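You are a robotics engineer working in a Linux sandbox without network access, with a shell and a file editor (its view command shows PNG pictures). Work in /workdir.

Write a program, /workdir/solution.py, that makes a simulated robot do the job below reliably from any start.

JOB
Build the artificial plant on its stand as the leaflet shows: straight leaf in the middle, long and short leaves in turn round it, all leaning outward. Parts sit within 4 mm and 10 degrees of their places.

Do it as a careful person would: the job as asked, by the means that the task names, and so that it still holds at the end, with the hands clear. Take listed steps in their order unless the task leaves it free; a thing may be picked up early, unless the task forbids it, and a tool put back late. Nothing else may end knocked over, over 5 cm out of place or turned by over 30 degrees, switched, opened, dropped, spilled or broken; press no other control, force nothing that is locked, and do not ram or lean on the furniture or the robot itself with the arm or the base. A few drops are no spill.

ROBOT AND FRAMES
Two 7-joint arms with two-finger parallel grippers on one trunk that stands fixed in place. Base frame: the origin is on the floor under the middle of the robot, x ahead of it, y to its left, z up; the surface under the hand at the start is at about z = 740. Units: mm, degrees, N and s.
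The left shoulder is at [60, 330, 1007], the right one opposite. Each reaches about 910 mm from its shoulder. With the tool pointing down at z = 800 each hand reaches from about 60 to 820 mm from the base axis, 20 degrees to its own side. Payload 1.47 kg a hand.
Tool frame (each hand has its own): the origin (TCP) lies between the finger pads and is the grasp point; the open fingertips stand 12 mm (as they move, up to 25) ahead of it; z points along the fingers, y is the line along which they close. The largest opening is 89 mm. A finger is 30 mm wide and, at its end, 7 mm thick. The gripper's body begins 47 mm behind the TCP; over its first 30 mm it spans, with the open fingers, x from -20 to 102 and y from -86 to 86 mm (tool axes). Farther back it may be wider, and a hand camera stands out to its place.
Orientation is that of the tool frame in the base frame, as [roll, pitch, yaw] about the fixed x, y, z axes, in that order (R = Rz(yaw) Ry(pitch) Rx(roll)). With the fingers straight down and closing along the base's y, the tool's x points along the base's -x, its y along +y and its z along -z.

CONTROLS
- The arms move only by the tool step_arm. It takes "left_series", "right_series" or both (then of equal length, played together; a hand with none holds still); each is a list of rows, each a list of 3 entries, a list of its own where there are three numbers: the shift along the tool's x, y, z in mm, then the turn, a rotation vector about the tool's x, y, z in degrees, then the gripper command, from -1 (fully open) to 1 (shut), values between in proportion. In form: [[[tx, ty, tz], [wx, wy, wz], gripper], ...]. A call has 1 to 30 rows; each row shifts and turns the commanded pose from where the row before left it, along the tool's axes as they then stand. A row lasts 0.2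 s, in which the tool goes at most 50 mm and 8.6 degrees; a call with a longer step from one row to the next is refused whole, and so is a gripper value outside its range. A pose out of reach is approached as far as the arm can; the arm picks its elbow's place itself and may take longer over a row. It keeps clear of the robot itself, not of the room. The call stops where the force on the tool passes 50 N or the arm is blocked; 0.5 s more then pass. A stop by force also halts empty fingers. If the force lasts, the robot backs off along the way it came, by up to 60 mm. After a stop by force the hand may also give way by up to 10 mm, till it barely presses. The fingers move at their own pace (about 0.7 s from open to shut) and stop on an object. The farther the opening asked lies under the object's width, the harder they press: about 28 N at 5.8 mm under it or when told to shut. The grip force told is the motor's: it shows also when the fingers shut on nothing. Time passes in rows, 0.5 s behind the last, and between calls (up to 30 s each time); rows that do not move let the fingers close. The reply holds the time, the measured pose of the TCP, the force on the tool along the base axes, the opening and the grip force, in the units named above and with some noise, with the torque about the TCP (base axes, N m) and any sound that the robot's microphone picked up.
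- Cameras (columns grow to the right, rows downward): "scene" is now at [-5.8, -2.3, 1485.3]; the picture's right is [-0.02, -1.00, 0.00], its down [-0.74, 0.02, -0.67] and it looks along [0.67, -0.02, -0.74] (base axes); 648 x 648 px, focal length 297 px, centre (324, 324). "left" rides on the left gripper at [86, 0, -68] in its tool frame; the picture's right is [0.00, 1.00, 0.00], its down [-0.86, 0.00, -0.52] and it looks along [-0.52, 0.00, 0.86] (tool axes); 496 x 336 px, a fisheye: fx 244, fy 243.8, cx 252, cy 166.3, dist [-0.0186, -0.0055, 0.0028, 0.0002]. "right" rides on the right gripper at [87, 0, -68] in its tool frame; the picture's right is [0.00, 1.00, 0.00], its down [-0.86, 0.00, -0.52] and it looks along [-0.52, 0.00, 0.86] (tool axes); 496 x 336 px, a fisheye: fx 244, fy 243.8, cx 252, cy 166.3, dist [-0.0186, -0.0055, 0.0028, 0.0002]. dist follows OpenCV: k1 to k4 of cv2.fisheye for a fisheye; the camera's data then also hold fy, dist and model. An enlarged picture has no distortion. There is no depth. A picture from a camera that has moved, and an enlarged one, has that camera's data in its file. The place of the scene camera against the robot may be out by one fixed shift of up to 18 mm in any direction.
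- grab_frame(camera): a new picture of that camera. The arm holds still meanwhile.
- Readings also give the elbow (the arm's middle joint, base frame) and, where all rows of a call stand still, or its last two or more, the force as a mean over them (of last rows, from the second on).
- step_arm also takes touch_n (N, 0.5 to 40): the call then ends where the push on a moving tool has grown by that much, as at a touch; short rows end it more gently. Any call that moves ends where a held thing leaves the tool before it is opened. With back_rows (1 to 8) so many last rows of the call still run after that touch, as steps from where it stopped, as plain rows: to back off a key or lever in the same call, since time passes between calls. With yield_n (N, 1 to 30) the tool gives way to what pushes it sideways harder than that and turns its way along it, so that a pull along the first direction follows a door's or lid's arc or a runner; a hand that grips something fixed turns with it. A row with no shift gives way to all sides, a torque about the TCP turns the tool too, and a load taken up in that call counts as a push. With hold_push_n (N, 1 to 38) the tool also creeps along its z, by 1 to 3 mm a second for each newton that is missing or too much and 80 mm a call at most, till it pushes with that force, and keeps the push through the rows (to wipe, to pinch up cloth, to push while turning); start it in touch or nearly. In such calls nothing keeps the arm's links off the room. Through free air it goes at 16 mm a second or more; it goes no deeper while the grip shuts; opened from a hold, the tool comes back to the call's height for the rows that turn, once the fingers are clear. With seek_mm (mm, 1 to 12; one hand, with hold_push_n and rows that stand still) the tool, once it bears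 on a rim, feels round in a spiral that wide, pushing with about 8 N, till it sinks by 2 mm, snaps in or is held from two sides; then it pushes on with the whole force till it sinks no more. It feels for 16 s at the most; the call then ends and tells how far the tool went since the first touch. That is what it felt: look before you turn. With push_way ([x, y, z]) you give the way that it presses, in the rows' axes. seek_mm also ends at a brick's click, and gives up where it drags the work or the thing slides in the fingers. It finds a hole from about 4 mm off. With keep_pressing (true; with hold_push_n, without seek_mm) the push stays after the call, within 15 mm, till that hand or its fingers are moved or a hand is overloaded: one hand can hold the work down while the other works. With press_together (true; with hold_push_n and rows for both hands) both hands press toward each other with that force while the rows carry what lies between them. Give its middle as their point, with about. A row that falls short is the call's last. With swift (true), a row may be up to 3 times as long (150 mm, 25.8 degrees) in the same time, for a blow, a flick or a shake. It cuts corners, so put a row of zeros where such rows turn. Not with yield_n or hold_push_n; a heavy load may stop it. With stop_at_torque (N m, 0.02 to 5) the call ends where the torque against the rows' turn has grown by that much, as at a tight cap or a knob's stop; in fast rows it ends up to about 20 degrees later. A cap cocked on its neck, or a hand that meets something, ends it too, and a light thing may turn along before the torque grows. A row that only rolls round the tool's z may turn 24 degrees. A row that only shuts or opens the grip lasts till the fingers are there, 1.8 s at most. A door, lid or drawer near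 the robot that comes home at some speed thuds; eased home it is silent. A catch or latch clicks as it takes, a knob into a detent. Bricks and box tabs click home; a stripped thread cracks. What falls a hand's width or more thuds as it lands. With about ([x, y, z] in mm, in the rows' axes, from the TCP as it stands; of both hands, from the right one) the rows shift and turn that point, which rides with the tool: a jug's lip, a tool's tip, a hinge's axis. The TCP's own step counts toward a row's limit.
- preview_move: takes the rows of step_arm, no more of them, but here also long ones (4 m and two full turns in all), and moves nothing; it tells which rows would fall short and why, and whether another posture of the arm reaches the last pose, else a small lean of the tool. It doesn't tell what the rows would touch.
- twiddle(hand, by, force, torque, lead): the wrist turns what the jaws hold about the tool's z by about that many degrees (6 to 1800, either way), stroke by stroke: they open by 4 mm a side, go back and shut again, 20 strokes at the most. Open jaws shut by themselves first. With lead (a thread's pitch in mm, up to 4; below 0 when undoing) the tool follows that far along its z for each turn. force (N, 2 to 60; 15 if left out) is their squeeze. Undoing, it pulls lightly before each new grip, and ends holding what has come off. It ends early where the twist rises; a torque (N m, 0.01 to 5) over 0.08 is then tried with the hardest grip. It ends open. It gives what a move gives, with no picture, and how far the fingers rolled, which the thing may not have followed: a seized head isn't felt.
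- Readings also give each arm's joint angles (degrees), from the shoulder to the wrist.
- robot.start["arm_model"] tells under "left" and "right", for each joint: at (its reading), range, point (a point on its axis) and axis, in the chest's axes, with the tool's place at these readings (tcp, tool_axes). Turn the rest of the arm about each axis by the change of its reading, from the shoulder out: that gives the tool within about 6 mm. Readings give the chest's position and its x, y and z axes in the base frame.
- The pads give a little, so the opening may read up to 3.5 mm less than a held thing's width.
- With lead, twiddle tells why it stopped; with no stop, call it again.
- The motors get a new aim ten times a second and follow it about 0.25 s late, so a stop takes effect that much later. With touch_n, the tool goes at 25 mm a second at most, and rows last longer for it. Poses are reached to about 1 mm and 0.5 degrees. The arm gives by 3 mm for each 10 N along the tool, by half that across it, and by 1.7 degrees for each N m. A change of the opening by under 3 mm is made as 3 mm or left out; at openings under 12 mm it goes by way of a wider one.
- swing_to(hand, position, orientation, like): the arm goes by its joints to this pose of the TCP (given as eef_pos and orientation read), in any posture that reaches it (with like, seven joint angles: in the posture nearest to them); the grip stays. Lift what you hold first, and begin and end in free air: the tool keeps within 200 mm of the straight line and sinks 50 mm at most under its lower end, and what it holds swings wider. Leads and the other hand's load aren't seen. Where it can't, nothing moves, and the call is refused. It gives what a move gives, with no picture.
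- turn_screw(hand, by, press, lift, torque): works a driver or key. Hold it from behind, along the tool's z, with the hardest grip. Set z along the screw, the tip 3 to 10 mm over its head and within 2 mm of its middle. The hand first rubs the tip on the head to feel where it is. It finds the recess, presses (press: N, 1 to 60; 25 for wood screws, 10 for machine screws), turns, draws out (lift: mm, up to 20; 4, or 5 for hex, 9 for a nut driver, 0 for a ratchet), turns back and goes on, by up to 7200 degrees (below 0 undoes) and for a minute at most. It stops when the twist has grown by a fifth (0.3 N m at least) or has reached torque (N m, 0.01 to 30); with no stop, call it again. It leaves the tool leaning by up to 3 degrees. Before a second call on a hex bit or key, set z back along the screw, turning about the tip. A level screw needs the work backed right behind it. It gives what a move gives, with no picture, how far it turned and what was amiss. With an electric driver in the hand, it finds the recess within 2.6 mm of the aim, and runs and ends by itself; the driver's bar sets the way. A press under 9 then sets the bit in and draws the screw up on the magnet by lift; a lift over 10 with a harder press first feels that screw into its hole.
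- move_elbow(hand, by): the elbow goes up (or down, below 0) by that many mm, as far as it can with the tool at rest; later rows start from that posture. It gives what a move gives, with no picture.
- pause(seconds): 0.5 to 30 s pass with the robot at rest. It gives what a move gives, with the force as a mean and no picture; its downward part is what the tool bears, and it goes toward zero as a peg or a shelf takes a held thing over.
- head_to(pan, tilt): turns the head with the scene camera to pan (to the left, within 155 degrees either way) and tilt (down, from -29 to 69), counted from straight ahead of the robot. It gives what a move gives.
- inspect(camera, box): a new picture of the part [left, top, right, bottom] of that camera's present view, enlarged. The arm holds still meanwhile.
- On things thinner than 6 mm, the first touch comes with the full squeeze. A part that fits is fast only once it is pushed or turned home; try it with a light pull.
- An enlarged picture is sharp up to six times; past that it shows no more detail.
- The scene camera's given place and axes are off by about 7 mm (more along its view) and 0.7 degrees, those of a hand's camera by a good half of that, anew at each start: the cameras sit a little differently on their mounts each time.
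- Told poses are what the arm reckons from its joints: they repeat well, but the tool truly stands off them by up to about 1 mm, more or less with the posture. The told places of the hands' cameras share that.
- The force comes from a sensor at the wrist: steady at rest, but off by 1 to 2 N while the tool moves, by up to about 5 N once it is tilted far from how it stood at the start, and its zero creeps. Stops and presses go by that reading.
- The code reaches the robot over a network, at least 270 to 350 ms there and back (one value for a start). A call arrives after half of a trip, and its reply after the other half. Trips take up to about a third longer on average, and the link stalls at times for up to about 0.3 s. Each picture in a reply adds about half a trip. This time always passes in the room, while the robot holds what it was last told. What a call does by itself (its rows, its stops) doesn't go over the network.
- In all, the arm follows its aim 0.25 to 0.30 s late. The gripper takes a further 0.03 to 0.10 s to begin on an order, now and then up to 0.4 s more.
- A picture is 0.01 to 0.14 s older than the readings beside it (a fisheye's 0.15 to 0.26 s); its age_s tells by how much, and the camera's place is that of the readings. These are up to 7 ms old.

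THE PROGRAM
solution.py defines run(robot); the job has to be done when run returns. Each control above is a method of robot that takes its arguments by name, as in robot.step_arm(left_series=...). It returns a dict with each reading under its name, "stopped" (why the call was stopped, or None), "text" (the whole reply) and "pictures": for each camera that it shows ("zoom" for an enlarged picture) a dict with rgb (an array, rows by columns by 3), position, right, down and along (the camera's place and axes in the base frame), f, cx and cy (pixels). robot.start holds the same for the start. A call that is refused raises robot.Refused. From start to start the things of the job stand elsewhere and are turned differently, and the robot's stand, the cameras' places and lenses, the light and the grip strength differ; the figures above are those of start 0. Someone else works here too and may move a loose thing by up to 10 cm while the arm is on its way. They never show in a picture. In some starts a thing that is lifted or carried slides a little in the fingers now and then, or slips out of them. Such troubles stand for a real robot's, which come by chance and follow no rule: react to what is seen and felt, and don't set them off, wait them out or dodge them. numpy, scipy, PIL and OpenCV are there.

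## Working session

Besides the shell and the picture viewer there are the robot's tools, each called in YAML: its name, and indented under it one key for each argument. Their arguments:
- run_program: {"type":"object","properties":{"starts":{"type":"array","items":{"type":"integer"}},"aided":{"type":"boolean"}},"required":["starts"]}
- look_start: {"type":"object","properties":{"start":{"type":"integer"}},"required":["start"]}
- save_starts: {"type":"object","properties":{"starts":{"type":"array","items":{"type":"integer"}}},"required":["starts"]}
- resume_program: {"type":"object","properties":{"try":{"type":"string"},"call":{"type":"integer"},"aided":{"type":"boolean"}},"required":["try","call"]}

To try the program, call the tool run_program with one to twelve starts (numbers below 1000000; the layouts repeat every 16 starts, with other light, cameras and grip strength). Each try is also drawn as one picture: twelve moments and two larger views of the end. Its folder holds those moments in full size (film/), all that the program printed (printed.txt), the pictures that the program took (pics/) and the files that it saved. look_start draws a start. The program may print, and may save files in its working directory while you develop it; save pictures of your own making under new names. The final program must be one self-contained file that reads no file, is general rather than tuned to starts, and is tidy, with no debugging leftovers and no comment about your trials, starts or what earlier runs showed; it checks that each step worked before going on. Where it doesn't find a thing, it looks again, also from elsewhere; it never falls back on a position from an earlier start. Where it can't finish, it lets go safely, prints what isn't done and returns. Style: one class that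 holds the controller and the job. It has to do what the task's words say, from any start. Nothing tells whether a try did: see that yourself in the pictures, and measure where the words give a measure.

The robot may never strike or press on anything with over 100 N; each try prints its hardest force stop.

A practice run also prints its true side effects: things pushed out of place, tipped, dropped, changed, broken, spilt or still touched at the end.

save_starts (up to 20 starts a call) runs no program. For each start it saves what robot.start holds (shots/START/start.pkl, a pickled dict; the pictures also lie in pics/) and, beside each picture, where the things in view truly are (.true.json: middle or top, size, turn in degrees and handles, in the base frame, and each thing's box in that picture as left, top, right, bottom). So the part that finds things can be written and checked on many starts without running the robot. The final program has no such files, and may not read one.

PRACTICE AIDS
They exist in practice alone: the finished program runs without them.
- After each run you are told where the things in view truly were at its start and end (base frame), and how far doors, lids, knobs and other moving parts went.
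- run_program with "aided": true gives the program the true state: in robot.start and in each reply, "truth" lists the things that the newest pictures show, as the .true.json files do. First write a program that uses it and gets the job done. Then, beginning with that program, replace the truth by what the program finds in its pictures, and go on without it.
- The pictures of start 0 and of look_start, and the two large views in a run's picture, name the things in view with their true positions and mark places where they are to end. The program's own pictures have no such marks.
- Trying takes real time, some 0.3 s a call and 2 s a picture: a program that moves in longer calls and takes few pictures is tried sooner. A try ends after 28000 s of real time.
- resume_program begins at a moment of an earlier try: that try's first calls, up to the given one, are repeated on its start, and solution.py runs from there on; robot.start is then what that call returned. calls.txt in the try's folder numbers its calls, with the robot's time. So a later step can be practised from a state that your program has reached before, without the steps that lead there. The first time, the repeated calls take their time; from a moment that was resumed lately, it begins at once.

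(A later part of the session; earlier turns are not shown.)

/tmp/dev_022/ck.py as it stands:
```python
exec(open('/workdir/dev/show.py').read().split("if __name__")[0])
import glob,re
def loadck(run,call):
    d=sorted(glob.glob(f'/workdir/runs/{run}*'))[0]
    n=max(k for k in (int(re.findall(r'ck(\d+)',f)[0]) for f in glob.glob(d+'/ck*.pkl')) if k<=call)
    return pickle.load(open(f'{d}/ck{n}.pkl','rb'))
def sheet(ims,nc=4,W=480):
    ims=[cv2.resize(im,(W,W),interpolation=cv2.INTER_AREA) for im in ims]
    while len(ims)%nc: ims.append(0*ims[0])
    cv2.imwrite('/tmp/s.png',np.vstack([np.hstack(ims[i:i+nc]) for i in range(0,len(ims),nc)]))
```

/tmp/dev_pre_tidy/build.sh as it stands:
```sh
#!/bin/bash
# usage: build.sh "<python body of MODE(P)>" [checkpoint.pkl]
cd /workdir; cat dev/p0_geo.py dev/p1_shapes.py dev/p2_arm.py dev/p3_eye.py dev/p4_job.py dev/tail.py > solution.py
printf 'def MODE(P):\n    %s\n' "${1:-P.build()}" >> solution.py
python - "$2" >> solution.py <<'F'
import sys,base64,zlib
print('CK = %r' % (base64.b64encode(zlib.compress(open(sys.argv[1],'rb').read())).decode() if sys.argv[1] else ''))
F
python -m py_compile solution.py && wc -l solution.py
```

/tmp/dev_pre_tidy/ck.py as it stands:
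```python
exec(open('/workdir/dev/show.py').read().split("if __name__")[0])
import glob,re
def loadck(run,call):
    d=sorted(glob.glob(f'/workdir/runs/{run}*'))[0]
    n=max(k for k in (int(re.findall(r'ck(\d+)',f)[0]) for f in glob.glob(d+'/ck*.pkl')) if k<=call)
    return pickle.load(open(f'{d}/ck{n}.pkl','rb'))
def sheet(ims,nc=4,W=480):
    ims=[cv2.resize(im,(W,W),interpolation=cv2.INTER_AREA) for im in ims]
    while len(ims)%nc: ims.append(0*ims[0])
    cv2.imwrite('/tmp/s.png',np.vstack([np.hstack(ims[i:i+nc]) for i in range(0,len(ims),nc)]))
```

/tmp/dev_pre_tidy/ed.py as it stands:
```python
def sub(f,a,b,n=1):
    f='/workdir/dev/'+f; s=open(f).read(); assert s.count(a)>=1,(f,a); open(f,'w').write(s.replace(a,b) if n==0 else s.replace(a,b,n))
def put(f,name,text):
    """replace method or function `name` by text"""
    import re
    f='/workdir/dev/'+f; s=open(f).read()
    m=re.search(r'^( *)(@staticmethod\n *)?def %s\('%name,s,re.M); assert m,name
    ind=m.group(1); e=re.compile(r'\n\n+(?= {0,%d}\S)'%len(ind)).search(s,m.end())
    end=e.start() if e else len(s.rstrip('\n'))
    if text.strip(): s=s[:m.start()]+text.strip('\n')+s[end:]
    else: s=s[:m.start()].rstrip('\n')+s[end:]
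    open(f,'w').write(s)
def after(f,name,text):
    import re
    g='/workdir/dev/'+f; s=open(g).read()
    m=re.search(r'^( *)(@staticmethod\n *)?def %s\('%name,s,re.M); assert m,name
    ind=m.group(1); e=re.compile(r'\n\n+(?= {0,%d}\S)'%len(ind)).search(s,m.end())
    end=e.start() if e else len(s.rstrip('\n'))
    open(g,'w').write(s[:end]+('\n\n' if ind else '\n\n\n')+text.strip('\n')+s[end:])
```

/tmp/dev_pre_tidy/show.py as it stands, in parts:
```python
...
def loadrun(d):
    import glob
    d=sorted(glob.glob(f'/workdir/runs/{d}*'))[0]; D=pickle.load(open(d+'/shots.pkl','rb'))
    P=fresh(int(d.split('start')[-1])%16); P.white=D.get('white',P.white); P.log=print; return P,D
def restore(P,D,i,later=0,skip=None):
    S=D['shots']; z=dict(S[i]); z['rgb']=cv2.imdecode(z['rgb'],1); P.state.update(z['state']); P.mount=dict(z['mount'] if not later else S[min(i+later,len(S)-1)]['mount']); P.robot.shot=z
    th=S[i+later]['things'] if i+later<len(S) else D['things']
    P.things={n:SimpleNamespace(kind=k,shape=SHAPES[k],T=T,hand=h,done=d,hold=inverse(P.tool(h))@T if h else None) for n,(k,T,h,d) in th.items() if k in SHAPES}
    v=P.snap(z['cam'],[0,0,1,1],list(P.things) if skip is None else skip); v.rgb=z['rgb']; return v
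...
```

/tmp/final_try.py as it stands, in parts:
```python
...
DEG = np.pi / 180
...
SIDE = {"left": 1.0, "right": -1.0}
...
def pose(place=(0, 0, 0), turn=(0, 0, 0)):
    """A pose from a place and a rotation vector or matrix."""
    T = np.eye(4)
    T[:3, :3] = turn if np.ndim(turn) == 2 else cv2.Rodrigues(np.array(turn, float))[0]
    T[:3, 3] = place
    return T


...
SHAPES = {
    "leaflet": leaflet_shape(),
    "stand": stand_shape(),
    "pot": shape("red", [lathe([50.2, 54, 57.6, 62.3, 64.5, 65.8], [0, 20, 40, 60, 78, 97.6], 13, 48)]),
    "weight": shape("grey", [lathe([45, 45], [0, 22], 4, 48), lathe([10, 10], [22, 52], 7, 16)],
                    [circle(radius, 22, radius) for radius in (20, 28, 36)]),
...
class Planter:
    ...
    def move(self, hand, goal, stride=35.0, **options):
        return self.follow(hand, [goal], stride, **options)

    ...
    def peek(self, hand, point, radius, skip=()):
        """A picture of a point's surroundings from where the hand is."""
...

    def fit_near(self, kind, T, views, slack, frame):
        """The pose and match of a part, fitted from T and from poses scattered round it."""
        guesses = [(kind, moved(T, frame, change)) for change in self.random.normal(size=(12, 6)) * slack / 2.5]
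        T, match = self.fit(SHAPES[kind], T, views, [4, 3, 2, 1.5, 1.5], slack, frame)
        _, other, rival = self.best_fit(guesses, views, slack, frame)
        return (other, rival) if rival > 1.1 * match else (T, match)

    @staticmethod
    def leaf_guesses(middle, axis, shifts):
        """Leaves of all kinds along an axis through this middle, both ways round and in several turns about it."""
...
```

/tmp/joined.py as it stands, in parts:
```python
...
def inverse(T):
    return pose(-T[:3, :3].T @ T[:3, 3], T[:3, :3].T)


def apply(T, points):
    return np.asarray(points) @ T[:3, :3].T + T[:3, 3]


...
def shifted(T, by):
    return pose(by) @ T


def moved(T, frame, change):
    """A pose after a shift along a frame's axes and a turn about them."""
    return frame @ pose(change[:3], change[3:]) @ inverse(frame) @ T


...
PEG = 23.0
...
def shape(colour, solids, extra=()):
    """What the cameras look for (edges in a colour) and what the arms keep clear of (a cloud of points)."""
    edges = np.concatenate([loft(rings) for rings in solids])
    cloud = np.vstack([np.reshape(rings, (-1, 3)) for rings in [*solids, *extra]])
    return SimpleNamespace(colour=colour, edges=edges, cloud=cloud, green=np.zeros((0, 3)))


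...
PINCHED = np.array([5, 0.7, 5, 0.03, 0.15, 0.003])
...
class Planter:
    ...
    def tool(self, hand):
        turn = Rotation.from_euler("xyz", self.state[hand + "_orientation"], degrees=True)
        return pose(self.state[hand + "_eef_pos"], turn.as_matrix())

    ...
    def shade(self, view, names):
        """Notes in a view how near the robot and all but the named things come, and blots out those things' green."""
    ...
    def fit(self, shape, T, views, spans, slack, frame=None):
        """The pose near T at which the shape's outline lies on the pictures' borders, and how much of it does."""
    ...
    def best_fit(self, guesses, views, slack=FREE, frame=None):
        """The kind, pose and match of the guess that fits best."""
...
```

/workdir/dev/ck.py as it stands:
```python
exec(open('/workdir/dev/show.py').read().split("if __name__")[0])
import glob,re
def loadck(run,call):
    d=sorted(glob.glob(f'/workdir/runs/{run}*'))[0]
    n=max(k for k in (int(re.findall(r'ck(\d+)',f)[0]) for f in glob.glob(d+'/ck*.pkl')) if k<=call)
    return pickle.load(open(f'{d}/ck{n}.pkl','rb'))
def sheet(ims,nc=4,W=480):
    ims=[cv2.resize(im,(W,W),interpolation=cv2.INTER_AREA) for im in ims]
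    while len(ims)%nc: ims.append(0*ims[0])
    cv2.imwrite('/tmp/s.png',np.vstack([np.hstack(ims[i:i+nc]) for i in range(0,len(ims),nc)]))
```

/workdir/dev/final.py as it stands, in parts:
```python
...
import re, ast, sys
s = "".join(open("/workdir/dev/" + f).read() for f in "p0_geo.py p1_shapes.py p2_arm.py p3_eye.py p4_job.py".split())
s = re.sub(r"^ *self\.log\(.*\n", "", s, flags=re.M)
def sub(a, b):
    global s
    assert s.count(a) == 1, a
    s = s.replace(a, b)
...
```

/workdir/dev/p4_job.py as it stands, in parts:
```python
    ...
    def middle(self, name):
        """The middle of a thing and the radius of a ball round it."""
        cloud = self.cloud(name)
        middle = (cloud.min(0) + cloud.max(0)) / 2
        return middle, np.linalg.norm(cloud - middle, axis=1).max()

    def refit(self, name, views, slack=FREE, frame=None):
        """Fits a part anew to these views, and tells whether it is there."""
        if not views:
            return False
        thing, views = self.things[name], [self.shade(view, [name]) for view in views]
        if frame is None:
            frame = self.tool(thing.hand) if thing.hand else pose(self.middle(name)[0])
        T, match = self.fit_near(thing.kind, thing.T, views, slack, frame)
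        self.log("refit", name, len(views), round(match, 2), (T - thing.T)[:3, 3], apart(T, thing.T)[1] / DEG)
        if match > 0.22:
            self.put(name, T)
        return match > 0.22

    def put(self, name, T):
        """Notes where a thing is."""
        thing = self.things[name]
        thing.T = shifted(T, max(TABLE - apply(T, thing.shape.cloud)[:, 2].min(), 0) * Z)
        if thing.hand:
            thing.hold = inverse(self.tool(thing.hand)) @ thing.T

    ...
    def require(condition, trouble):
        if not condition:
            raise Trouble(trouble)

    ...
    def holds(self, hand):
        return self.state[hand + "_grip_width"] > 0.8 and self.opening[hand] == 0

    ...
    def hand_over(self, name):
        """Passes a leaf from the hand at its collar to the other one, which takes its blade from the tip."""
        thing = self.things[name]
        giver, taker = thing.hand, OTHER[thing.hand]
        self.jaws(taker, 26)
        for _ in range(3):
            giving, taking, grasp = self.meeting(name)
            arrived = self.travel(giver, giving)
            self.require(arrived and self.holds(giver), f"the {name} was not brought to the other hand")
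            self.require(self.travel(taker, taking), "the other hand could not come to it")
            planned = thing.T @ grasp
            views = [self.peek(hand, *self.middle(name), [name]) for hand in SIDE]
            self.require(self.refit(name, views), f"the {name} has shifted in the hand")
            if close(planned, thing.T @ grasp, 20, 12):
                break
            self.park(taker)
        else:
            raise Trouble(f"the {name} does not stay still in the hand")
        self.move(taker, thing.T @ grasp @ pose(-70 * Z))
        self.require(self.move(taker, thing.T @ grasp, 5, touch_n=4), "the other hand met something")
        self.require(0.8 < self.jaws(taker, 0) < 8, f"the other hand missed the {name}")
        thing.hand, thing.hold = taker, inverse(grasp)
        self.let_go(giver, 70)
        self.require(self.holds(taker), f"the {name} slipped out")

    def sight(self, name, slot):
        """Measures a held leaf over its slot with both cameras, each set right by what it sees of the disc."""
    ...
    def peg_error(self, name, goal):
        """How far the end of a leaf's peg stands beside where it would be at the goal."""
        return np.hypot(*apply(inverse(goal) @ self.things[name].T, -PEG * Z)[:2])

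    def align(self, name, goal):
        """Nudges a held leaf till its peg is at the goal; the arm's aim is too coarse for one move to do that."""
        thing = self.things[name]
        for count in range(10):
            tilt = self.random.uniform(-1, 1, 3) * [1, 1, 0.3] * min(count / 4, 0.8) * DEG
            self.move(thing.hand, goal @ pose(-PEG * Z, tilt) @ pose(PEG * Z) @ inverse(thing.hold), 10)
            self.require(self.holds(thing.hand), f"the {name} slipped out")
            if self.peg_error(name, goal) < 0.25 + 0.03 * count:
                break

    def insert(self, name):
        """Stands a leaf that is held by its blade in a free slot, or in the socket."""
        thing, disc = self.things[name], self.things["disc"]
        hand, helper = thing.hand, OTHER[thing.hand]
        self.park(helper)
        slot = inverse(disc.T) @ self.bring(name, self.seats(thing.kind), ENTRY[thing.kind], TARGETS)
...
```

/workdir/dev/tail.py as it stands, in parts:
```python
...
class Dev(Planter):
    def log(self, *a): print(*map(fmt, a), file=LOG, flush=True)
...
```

View /tmp/s.png

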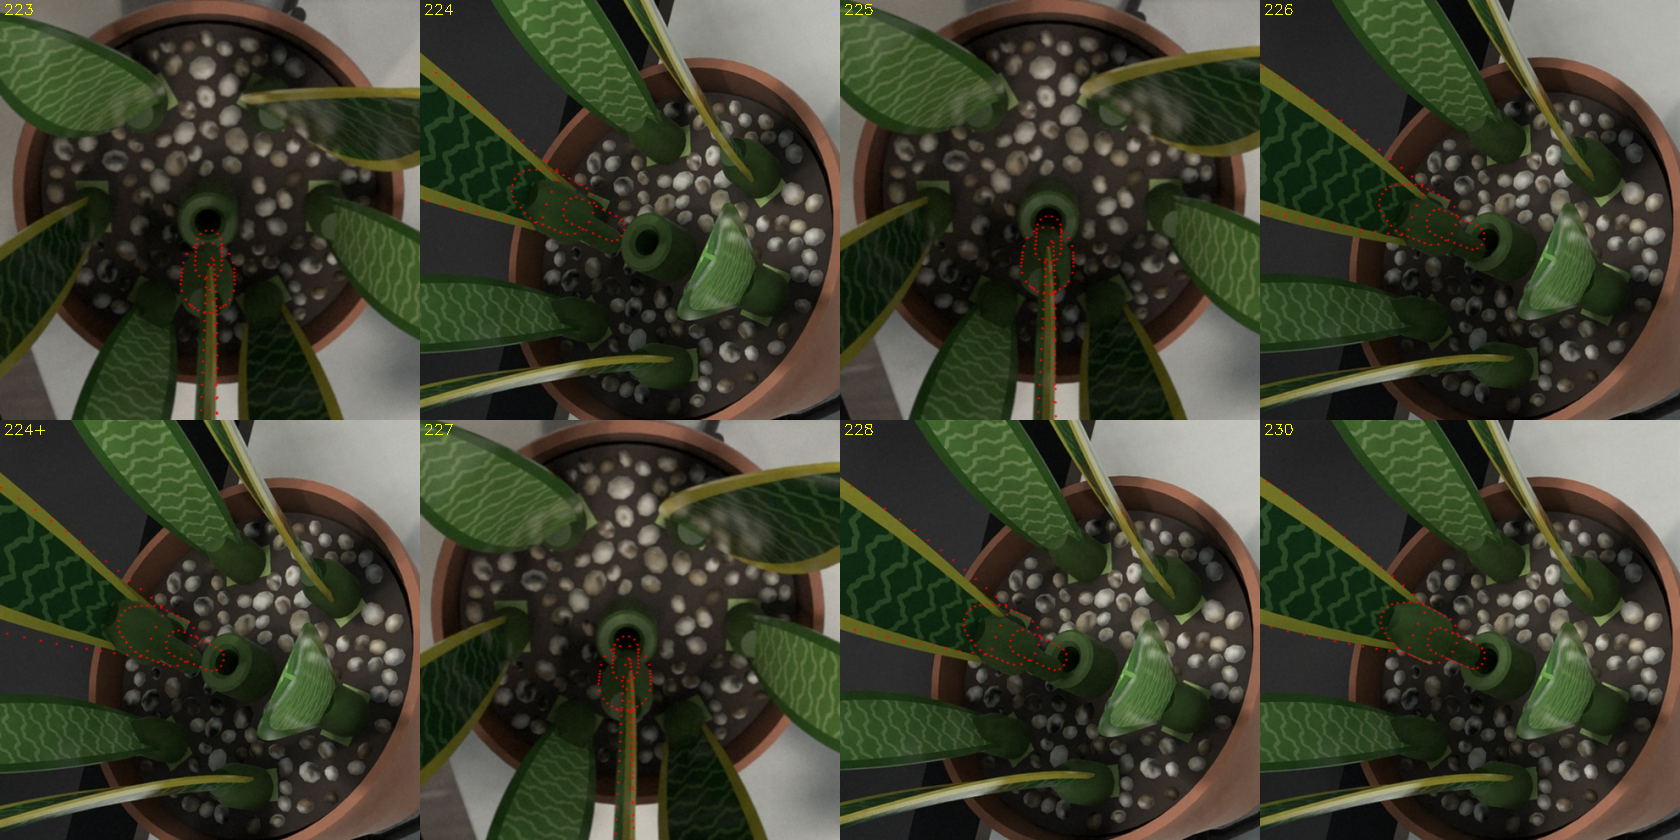

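```bash
cd /workdir; export OMP_NUM_THREADS=1 OPENBLAS_NUM_THREADS=1; cat > /tmp/zs.py <<'EOF'
exec(open('/workdir/dev/ck.py').read())
P,D=loadrun('027_start51'); P.log=lambda *a:None
name='straight leaf 1'
for i in (223,225,229,243):
    vs=[restore(P,D,j,0,['disc']) for j in (i,i+1)]
    disc=P.things['disc']
    fits=[P.fit(disc.shape.mouths,disc.T,[v],[3,2,1,.5,.5],np.array([2,2,0,0,0,.005])) for v in vs]
    disc.T=fits[0][0]; vs[1].camera=shifted(vs[1].camera,(disc.T-fits[1][0])[:3,3])
    vs=[P.shade(v,[name]) for v in vs]; t=P.things[name]; fr=P.tool(t.hand)
    print(i,'hold',(inverse(fr)@t.T)[:3,3])
    for dz in range(-12,13,2):
        T=shifted(t.T,dz*Z)
        T1,m=P.fit(t.shape,T,vs,[4,3,2,1.5,1.5],PINCHED*[1,1,0,1,1,1],fr)
        T2,m2=P.fit(t.shape,T1,vs,[2,1.5,1.5],PINCHED,fr)
        mf=P.fit(t.shape.foot,T1,vs,[1.5],0*PINCHED,fr)[1]
        print('  ',dz,(inverse(fr)@T1)[:3,3],round(m,3),[round(P.fit(t.shape,T1,[v],[1.5],0*PINCHED,fr)[1],2) for v in vs],'foot',round(mf,2),'->',(inverse(fr)@T2)[:3,3],round(m2,3))
EOF
python /tmp/zs.py
```

```text
223 hold [ -0.   -0.9 157.2]
   -12 [ -4.3  -1.1 169. ] 0.248 [np.float64(0.21), np.float64(0.27)] foot 0.27 -> [ -4.1  -1.1 166.4] 0.251
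   -10 [ -4.2  -1.2 167. ] 0.255 [np.float64(0.19), np.float64(0.32)] foot 0.29 -> [ -4.   -1.1 164.3] 0.261
   -8 [ -4.1  -1.1 165. ] 0.283 [np.float64(0.21), np.float64(0.38)] foot 0.3 -> [ -3.8  -1.1 160.3] 0.301
   -6 [ -3.9  -1.1 163. ] 0.3 [np.float64(0.22), np.float64(0.42)] foot 0.32 -> [ -3.8  -0.9 159.2] 0.278
   -4 [ -3.8  -1.1 161. ] 0.289 [np.float64(0.22), np.float64(0.42)] foot 0.33 -> [ -3.8  -0.8 159.1] 0.294
   -2 [ -3.8  -0.8 159. ] 0.291 [np.float64(0.21), np.float64(0.46)] foot 0.3 -> [ -3.8  -0.8 159. ] 0.291
   0 [ -3.6  -1.  157. ] 0.275 [np.float64(0.21), np.float64(0.39)] foot 0.21 -> [ -3.8  -0.9 158.5] 0.28
   2 [ -1.9  -1.1 155.1] 0.278 [np.float64(0.25), np.float64(0.21)] foot 0.24 -> [ -0.5  -1.  152.1] 0.319
   4 [ -1.   -1.1 153.2] 0.319 [np.float64(0.29), np.float64(0.24)] foot 0.27 -> [ -0.4  -1.  151.8] 0.318
   6 [ -0.   -1.  151.2] 0.313 [np.float64(0.28), np.float64(0.23)] foot 0.26 -> [ -0.2  -1.  151.6] 0.315
   8 [  0.9  -1.  149.2] 0.304 [np.float64(0.28), np.float64(0.19)] foot 0.25 -> [ -0.2  -1.  151.5] 0.313
   10 [  1.8  -1.  147.2] 0.27 [np.float64(0.26), np.float64(0.16)] foot 0.21 -> [  0.   -1.  151.1] 0.309
   12 [  3.2  -1.1 145.2] 0.252 [np.float64(0.26), np.float64(0.11)] foot 0.19 -> [  0.3  -1.  150.5] 0.305
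225 hold [ -0.3  -1.  152. ]
   -12 [ -3.6  -2.1 163.9] 0.284 [np.float64(0.21), np.float64(0.39)] foot 0.23 -> [ -4.3  -2.1 159.8] 0.287
   -10 [ -4.9  -2.  161.8] 0.305 [np.float64(0.21), np.float64(0.41)] foot 0.27 -> [ -4.7  -1.7 156.8] 0.341
   -8 [ -4.8  -1.8 159.8] 0.319 [np.float64(0.22), np.float64(0.44)] foot 0.31 -> [ -4.8  -1.7 156.6] 0.347
   -6 [ -4.8  -1.8 157.8] 0.344 [np.float64(0.24), np.float64(0.46)] foot 0.29 -> [ -4.8  -1.7 156.5] 0.34
   -4 [ -4.7  -1.6 155.8] 0.336 [np.float64(0.23), np.float64(0.47)] foot 0.3 -> [ -4.7  -1.6 156.4] 0.343
   -2 [ -4.   -1.5 153.9] 0.262 [np.float64(0.21), np.float64(0.27)] foot 0.18 -> [ -4.7  -1.6 156.4] 0.343
   0 [ -2.   -1.7 152. ] 0.288 [np.float64(0.29), np.float64(0.11)] foot 0.26 -> [ -4.4  -1.8 156.3] 0.291
   2 [ -1.1  -1.7 149.9] 0.313 [np.float64(0.31), np.float64(0.05)] foot 0.28 -> [ -0.7  -1.7 149.1] 0.325
   4 [ -0.1  -1.7 148. ] 0.351 [np.float64(0.34), np.float64(0.11)] foot 0.29 -> [ -0.7  -1.7 149.1] 0.335
   6 [  0.9  -1.7 145.9] 0.306 [np.float64(0.32), np.float64(0.05)] foot 0.27 -> [ -0.7  -1.7 149.1] 0.348
   8 [  1.5  -1.7 144. ] 0.281 [np.float64(0.33), np.float64(0.0)] foot 0.26 -> [  1.4  -1.6 143.8] 0.283
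   10 [  1.8  -1.6 141.9] 0.258 [np.float64(0.26), np.float64(0.09)] foot 0.25 -> [ -0.4  -1.7 148.4] 0.33
   12 [  3.1  -1.6 140. ] 0.254 [np.float64(0.33), np.float64(0.0)] foot 0.22 -> [  2.   -1.6 141.8] 0.268
229 hold [ -9.   -0.6 156.2]
   -12 [-12.9  -2.8 167.9] 0.23 [np.float64(0.2), np.float64(0.23)] foot 0.16 -> [-11.5  -3.  163.9] 0.257
   -10 [-12.3  -2.8 166. ] 0.238 [np.float64(0.22), np.float64(0.22)] foot 0.19 -> [-11.   -2.9 162.3] 0.255
   -8 [-11.6  -2.7 164. ] 0.242 [np.float64(0.21), np.float64(0.24)] foot 0.19 -> [ -9.9  -2.8 158.9] 0.287
   -6 [-11.   -2.7 162.1] 0.269 [np.float64(0.22), np.float64(0.27)] foot 0.2 -> [ -8.9  -2.5 155.2] 0.318
   -4 [-10.4  -2.6 160.1] 0.283 [np.float64(0.25), np.float64(0.28)] foot 0.25 -> [ -8.   -2.4 152.3] 0.343
   -2 [-10.   -2.6 158.2] 0.295 [np.float64(0.24), np.float64(0.37)] foot 0.24 -> [ -7.5  -2.3 151.3] 0.359
   0 [-10.   -2.6 156.1] 0.309 [np.float64(0.27), np.float64(0.28)] foot 0.19 -> [ -7.5  -2.3 151.3] 0.374
   2 [ -9.   -2.4 154.2] 0.342 [np.float64(0.28), np.float64(0.35)] foot 0.22 -> [ -7.6  -2.3 151.4] 0.369
   4 [ -8.   -2.3 152.3] 0.351 [np.float64(0.32), np.float64(0.3)] foot 0.26 -> [ -7.6  -2.3 151.3] 0.369
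   6 [ -7.2  -2.3 150.4] 0.378 [np.float64(0.34), np.float64(0.3)] foot 0.27 -> [ -7.4  -2.3 150.9] 0.375
   8 [ -6.3  -2.2 148.4] 0.365 [np.float64(0.34), np.float64(0.28)] foot 0.27 -> [ -7.3  -2.3 150.7] 0.38
   10 [ -5.5  -2.2 146.4] 0.327 [np.float64(0.32), np.float64(0.23)] foot 0.23 -> [ -7.2  -2.3 150.5] 0.369
   12 [ -5.1  -2.2 144.5] 0.307 [np.float64(0.29), np.float64(0.21)] foot 0.27 -> [ -7.1  -2.3 150.4] 0.374
243 hold [ -4.7  -3.6 156.3]
   -12 [ -2.5  -3.7 168.3] 0.199 [np.float64(0.16), np.float64(0.22)] foot 0.01 -> [ -2.3  -3.3 168.6] 0.196
   -10 [ -3.7  -4.3 166.3] 0.212 [np.float64(0.16), np.float64(0.25)] foot 0.06 -> [ -3.9  -3.9 162.4] 0.266
   -8 [ -3.8  -4.1 164.3] 0.254 [np.float64(0.19), np.float64(0.31)] foot 0.16 -> [ -3.9  -3.9 162.4] 0.267
   -6 [ -4.   -4.  162.3] 0.282 [np.float64(0.21), np.float64(0.34)] foot 0.15 -> [ -4.8  -3.8 158.7] 0.309
   -4 [ -4.8  -3.8 160.2] 0.311 [np.float64(0.21), np.float64(0.42)] foot 0.19 -> [ -4.8  -3.5 156.6] 0.347
   -2 [ -4.8  -3.7 158.2] 0.319 [np.float64(0.24), np.float64(0.45)] foot 0.22 -> [ -4.7  -3.4 156.3] 0.356
   0 [ -4.9  -3.3 156.2] 0.361 [np.float64(0.29), np.float64(0.43)] foot 0.17 -> [ -5.   -3.3 156.3] 0.354
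   2 [ -3.6  -3.4 154.3] 0.326 [np.float64(0.31), np.float64(0.12)] foot 0.25 -> [ -2.1  -3.3 151.1] 0.344
   4 [ -2.7  -3.3 152.3] 0.342 [np.float64(0.31), np.float64(0.21)] foot 0.27 -> [ -2.   -3.3 150.5] 0.336
   6 [ -1.9  -3.3 150.3] 0.338 [np.float64(0.33), np.float64(0.16)] foot 0.25 -> [ -1.9  -3.3 150.3] 0.341
   8 [ -1.   -3.2 148.3] 0.325 [np.float64(0.33), np.float64(0.11)] foot 0.23 -> [ -1.8  -3.3 150.1] 0.345
   10 [  0.2  -3.2 146.3] 0.283 [np.float64(0.31), np.float64(0.1)] foot 0.19 -> [ -1.7  -3.3 150. ] 0.33
   12 [  1.4  -3.1 144.3] 0.246 [np.float64(0.3), np.float64(0.07)] foot 0.16 -> [ -1.6  -3.3 149.6] 0.326
```

```bash
cd /workdir; export OMP_NUM_THREADS=1 OPENBLAS_NUM_THREADS=1; cat > /tmp/st.py <<'EOF'
import glob,re,collections,numpy as np
S=collections.defaultdict(list)
for d in sorted(glob.glob('/workdir/runs/02[1278]_*')):
    txt=open(d+'/log.txt').read()
    for m in re.finditer(r'== insert \[(\w+) leaf \d\] @ (\d+)\n(.*?)(?=\n==|\nreal|\nTROUBLE)',txt,re.S):
        b=m.group(3); n=len(re.findall(r'^error',b,re.M)); ins=re.findall(r'^inserted (\S+)',b,re.M)
        pre=b.split('inserted')[0]; F=[np.linalg.norm([float(x) for x in f.split()]) for f in re.findall(r'step . \d+  \[.*?F \[(.*?)\]',pre)]
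        S[m.group(1)].append(n)
        if n>3 or len(ins)!=1 or (F and max(F)>4): print(d[-11:],m.group(1),m.group(2),'sights',n,'ins',ins,'F',round(max(F),1) if F else None)
for k,v in S.items(): print(k,len(v),np.bincount(v))
EOF
python /tmp/st.py
```

```text
021_start22 short 345 sights 4 ins ['-0.69'] F 1.6
021_start32 short 355 sights 2 ins ['20.37', '-0.82'] F 1.4
021_start32 straight 757 sights 6 ins ['0.33'] F 0.8
021_start43 short 401 sights 2 ins ['21.06', '-0.60'] F 1.6
021_start44 straight 607 sights 4 ins ['-0.11'] F 2.3
021_start46 long 580 sights 5 ins ['-0.39'] F 1.4
022_start33 short 312 sights 0 ins [] F 0.7
022_start37 long 514 sights 6 ins ['-0.77'] F 1.6
022_start45 short 335 sights 0 ins [] F 1.0
022_start47 straight 580 sights 4 ins ['1.04'] F 2.1
022_start48 short 401 sights 1 ins ['-0.53'] F 4.5
027_start51 straight 786 sights 10 ins ['-0.02'] F 32.6
027_start58 long 427 sights 5 ins ['1.19'] F 1.3
028_start52 long 524 sights 4 ins ['-0.24'] F 2.0
028_start56 straight 697 sights 0 ins [] F 1.4
028_start63 short 286 sights 4 ins ['-0.36'] F 1.7
028_start63 short 360 sights 2 ins ['21.02', '-0.34'] F 1.0
028_start63 short 420 sights 2 ins ['20.42', '-0.95'] F 1.1
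028_start65 short 271 sights 4 ins ['0.04'] F 1.6
short 125 [ 2 96 17  7  3]
long 122 [ 0 94 20  4  1  2  1]
straight 41 [ 1 19 13  4  2  0  1  0  0  0  1]
```

```bash
cd /workdir; export OMP_NUM_THREADS=1 OPENBLAS_NUM_THREADS=1; cat > /tmp/ag.py <<'EOF'
exec(open('/workdir/dev/ck.py').read())
rows=[]
for d in sorted(glob.glob('/workdir/runs/02[278]_*')):
    txt=open(d+'/log.txt').read(); P=None
    for m in re.finditer(r'== insert \[(\w+ leaf \d)\] @ (\d+)\n(.*?)(?=\n==|\nreal|\nTROUBLE)',txt,re.S):
        name,b=m.group(1),m.group(3)
        if 'inserted' not in b: continue
        if P is None: P,D=loadrun(d.split('/')[-1]); P.log=lambda *a:None
        sh=[int(x) for x in re.findall(r'shot (\d+)',b.rsplit('inserted',1)[0])][1:]
        restore(P,D,sh[-1]); last=P.things[name].hold
        i=sh[0]; vs=[restore(P,D,j,0,['disc']) for j in (i,i+1)]
        disc=P.things['disc']
        fits=[P.fit(disc.shape.mouths,disc.T,[v],[3,2,1,.5,.5],np.array([2,2,0,0,0,.005])) for v in vs]
        if min(f[1] for f in fits)>.15: disc.T=fits[0][0]; vs[1].camera=shifted(vs[1].camera,(disc.T-fits[1][0])[:3,3])
        vs=[P.shade(v,[name]) for v in vs]; t=P.things[name]; fr=P.tool(t.hand)
        guesses=[(t.kind,moved(t.T,fr,c)) for c in P.random.normal(size=(12,6))*PINCHED/2.5]
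        T,m1=P.fit(t.shape,t.T,vs,[4,3,2,1.5,1.5],PINCHED,fr); _,U,m2=P.best_fit(guesses,vs,PINCHED,fr)
        ag=lambda T:[P.fit(t.shape,T,[v],[1.5],0*PINCHED)[1] for v in vs]
        e=lambda T:np.linalg.norm(apply(inverse(fr)@T,-PEG*Z)-apply(last,-PEG*Z))
        rows.append((e(T),e(U)))
        if np.linalg.norm(apply(T,-PEG*Z)-apply(U,-PEG*Z))>1.5 or e(T)>2:
            print(d[-11:],name[:5],'moved %.1f | local err %.1f m %.2f'%(e(t.T),e(T),m1),'%.2f %.2f'%tuple(ag(T)),'| rival err %.1f m %.2f'%(e(U),m2),'%.2f %.2f'%tuple(ag(U)),flush=True)
print(len(rows),np.percentile(rows,[50,90,99],axis=0))
EOF
timeout 570 python /tmp/ag.py
```

```text
022_start35 strai moved 4.0 | local err 3.6 m 0.33 0.26 0.36 | rival err 3.9 m 0.33 0.27 0.35
022_start37 strai moved 4.3 | local err 8.5 m 0.24 0.17 0.29 | rival err 0.3 m 0.30 0.25 0.31
022_start47 strai moved 4.4 | local err 6.2 m 0.30 0.15 0.55 | rival err 1.6 m 0.40 0.27 0.56
022_start48 strai moved 3.1 | local err 3.0 m 0.26 0.22 0.28 | rival err 3.1 m 0.26 0.22 0.28
027_start51 strai moved 7.0 | local err 7.4 m 0.32 0.29 0.23 | rival err 7.8 m 0.32 0.29 0.20
027_start55 short moved 7.7 | local err 9.2 m 0.20 0.25 0.02 | rival err 0.1 m 0.45 0.39 0.44
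027_start59 strai moved 3.3 | local err 9.1 m 0.26 0.12 0.44 | rival err 0.3 m 0.37 0.26 0.45
027_start60 long  moved 5.8 | local err 2.3 m 0.31 0.15 0.48 | rival err 1.1 m 0.38 0.18 0.49
028_start49 short moved 7.5 | local err 8.7 m 0.14 0.27 0.02 | rival err 0.9 m 0.44 0.35 0.48
028_start49 long  moved 11.5 | local err 9.4 m 0.14 0.08 0.15 | rival err 0.3 m 0.42 0.27 0.47
028_start56 strai moved 5.2 | local err 8.2 m 0.23 0.19 0.27 | rival err 2.8 m 0.36 0.34 0.16
028_start65 strai moved 2.9 | local err 6.1 m 0.30 0.20 0.45 | rival err 0.3 m 0.35 0.25 0.45
028_start66 strai moved 3.7 | local err 3.7 m 0.14 0.16 0.10 | rival err 32.1 m 0.23 0.28 0.00
028_start79 long  moved 6.6 | local err 3.3 m 0.29 0.23 0.44 | rival err 0.3 m 0.45 0.33 0.48
217 [[0.2 0.2]
 [1.1 1. ]
 [9.  3.7]]
```

```bash
cd /workdir; export OMP_NUM_THREADS=1 OPENBLAS_NUM_THREADS=1; dev/lg 028_start66 all | sed -n '/== insert \[straight/,/inserted/p' | grep "shot\|refit\|error\|^disc\|inserted" | tr '\n' ';' | cut -c1-900; i=$(dev/lg 028_start66 all | sed -n '/== insert \[straight/,/inserted/p' | grep -o "shot [0-9]*" | sed -n 2p | cut -d' ' -f2); python dev/show.py 028_start66 $i,$((i+1)),$((i+2)),$((i+3)) 420 4
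```

```text
 #919 shot 264 right; #920 shot 265 left; #921 shot 266 right;disc [[0.48 [-0.1 0.1 0. ] -0.02] [0.53 [-0.1 -0.6 0. ] 0.01]];refit straight leaf 1 2 0.23 [-12.9 20.5 -6.1] 13.53; #932 shot 267 left; #933 shot 268 right;disc [[0.32 [-0.1 -0.2 0. ] 0.07] [0.56 [-0.2 -0.8 0. ] -0.06]];refit straight leaf 1 2 0.37 [ 13.2 -16. 6.7] 12.67;error [258.3 37.2 120.8] [ 1.7 -12.8 0.4]; #944 shot 269 left; #945 shot 270 right;disc [[0.47 [0.1 0.1 0. ] 0.03] [0.57 [ 0.2 -0.5 0. ] -0.03]];refit straight leaf 1 2 0.26 [ 0.6 -0.7 3.1] 0.92;error [15.1 -5.1 69.7] [ 0.4 -0.3 -0. ]; #953 shot 271 left; #954 shot 272 right;disc [[0.50 [-0.2 0.2 0. ] -0.07] [0.59 [ 0.1 -0.6 0. ] -0.07]];refit straight leaf 1 2 0.27 [-0.6 -0. -0.2] 0.46;error [ 1.4 -4.9 33.8] [-0.9 0.2 -0.1];inserted 2.08;
```

View /tmp/s.png

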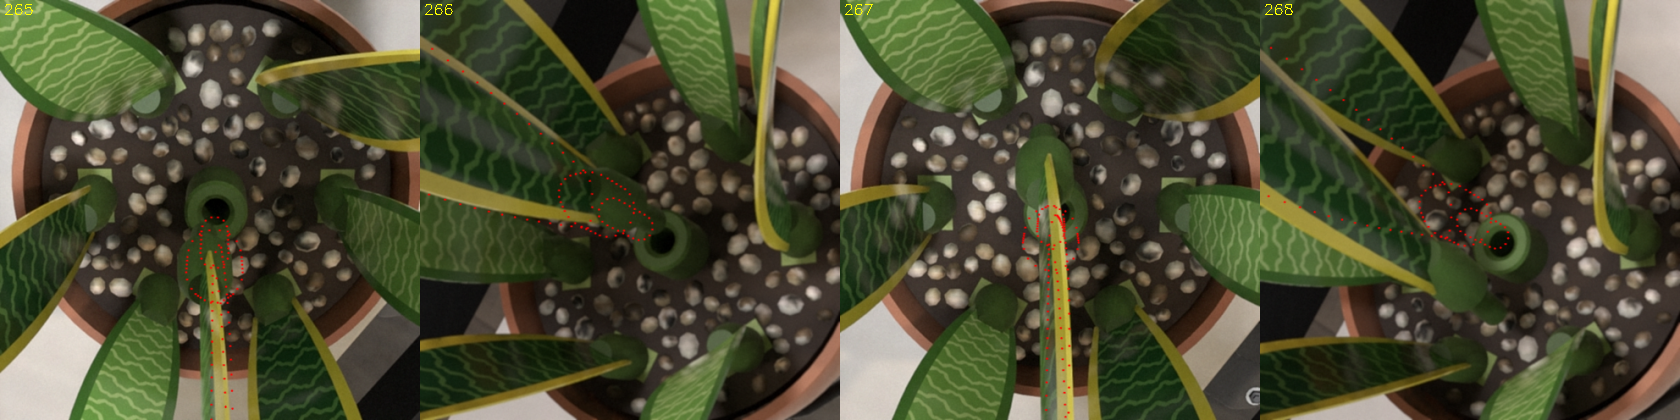

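```bash
cd /workdir; export OMP_NUM_THREADS=1 OPENBLAS_NUM_THREADS=1; cat > /tmp/t5.py <<'EOF'
exec(open('/workdir/dev/ed.py').read())
put('p3_eye.py','fit_near','''
    def fit_near(self, kind, T, views, slack, frame):
        """The pose and match of a part, fitted from T, or from poses scattered round it if no view speaks against that."""
        guesses = [(kind, moved(T, frame, change)) for change in self.random.normal(size=(12, 6)) * slack / 2.5]
        near = self.fit(SHAPES[kind], T, views, [4, 3, 2, 1.5, 1.5], slack, frame)
        far = self.best_fit(guesses, views, slack, frame)[1:]
        weakest = [min(self.fit(SHAPES[kind], T, [view], [1.5], 0 * slack)[1] for view in views) for T, _ in (near, far)]
        return far if far[1] > 1.1 * near[1] and weakest[1] >= 0.6 * weakest[0] else near
''')
f='p4_job.py'
sub(f,'''            views = [self.peek(hand, *self.middle(name), [name]) for hand in SIDE]
            self.require(self.refit(name, views), f"the {name} has shifted in the hand")
''','''            self.require(self.refit(name, self.peek_both(name)), f"the {name} has shifted in the hand")
''')
sub(f,'''        self.require(self.holds(taker), f"the {name} slipped out")
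''','''        self.require(self.holds(taker), f"the {name} slipped out")
        self.require(self.refit(name, self.peek_both(name), PINCHED), f"the {name} has shifted in the hand")
''')
after(f,'middle','''
    def peek_both(self, name):
        return [self.peek(hand, *self.middle(name), [name]) for hand in SIDE]
''')
put(f,'align','''
    def align(self, name, goal):
        """Nudges a held leaf till its peg is at the goal, and lifts it again if it meets something before that."""
        thing, hand = self.things[name], self.things[name].hand
        unloaded = np.array(self.state[hand + "_contact_force"])
        for count in range(10):
            tilt = self.random.uniform(-1, 1, 3) * [1, 1, 0.3] * min(count / 4, 0.8) * DEG
            self.move(hand, goal @ pose(-PEG * Z, tilt) @ pose(PEG * Z) @ inverse(thing.hold), 3, touch_n=4)
            self.require(self.holds(hand), f"the {name} slipped out")
            if self.state["stopped"] or np.linalg.norm(self.state[hand + "_contact_force"] - unloaded) > 4:
                self.move(hand, shifted(self.tool(hand), 8 * Z))
                break
            if self.peg_error(name, goal) < 0.25 + 0.03 * count:
                break
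''')
EOF
python /tmp/t5.py; python dev/final.py /tmp/final_try.py; awk 'length>120' /tmp/final_try.py
```

```text
unused cost in strokes
1694 lines, longest 123
        """The pose and match of a part, fitted from T, or from poses scattered round it if no view speaks against that."""
        weakest = [min(self.fit(SHAPES[kind], T, [view], [1.5], 0 * slack)[1] for view in views) for T, _ in (near, far)]
```

```bash
cd /workdir; export OMP_NUM_THREADS=1 OPENBLAS_NUM_THREADS=1; cat > /tmp/t6.py <<'EOF'
exec(open('/workdir/dev/ed.py').read())
put('p3_eye.py','fit_near','''
    def fit_near(self, kind, T, views, slack, frame):
        """The pose and match of a part, fitted from T, or from poses round it if that is better and no view objects."""
        guesses = [(kind, moved(T, frame, change)) for change in self.random.normal(size=(12, 6)) * slack / 2.5]
        near = self.fit(SHAPES[kind], T, views, [4, 3, 2, 1.5, 1.5], slack, frame)
        far = self.best_fit(guesses, views, slack, frame)[1:]
        weakest = [min(self.fit(SHAPES[kind], found, [view], [1.5], 0 * slack)[1] for view in views)
                   for found, _ in (near, far)]
        return far if far[1] > 1.1 * near[1] and weakest[1] >= 0.6 * weakest[0] else near
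''')
f='p4_job.py'
sub(f,'''and lifts it again if it meets something before that."""''','''or till it touches: then it hangs lower than thought."""''')
sub(f,'''                self.move(hand, shifted(self.tool(hand), 8 * Z))
                break
''','''                self.log("contact in align")
                self.put(name, shifted(thing.T, -4 * Z))
                self.move(hand, shifted(self.tool(hand), 8 * Z))
                break
''')
EOF
python /tmp/t6.py; python dev/final.py /tmp/final_try.py; dev/build.sh
```

```text
unused cost in strokes
1696 lines, longest 120
1799 solution.py
```

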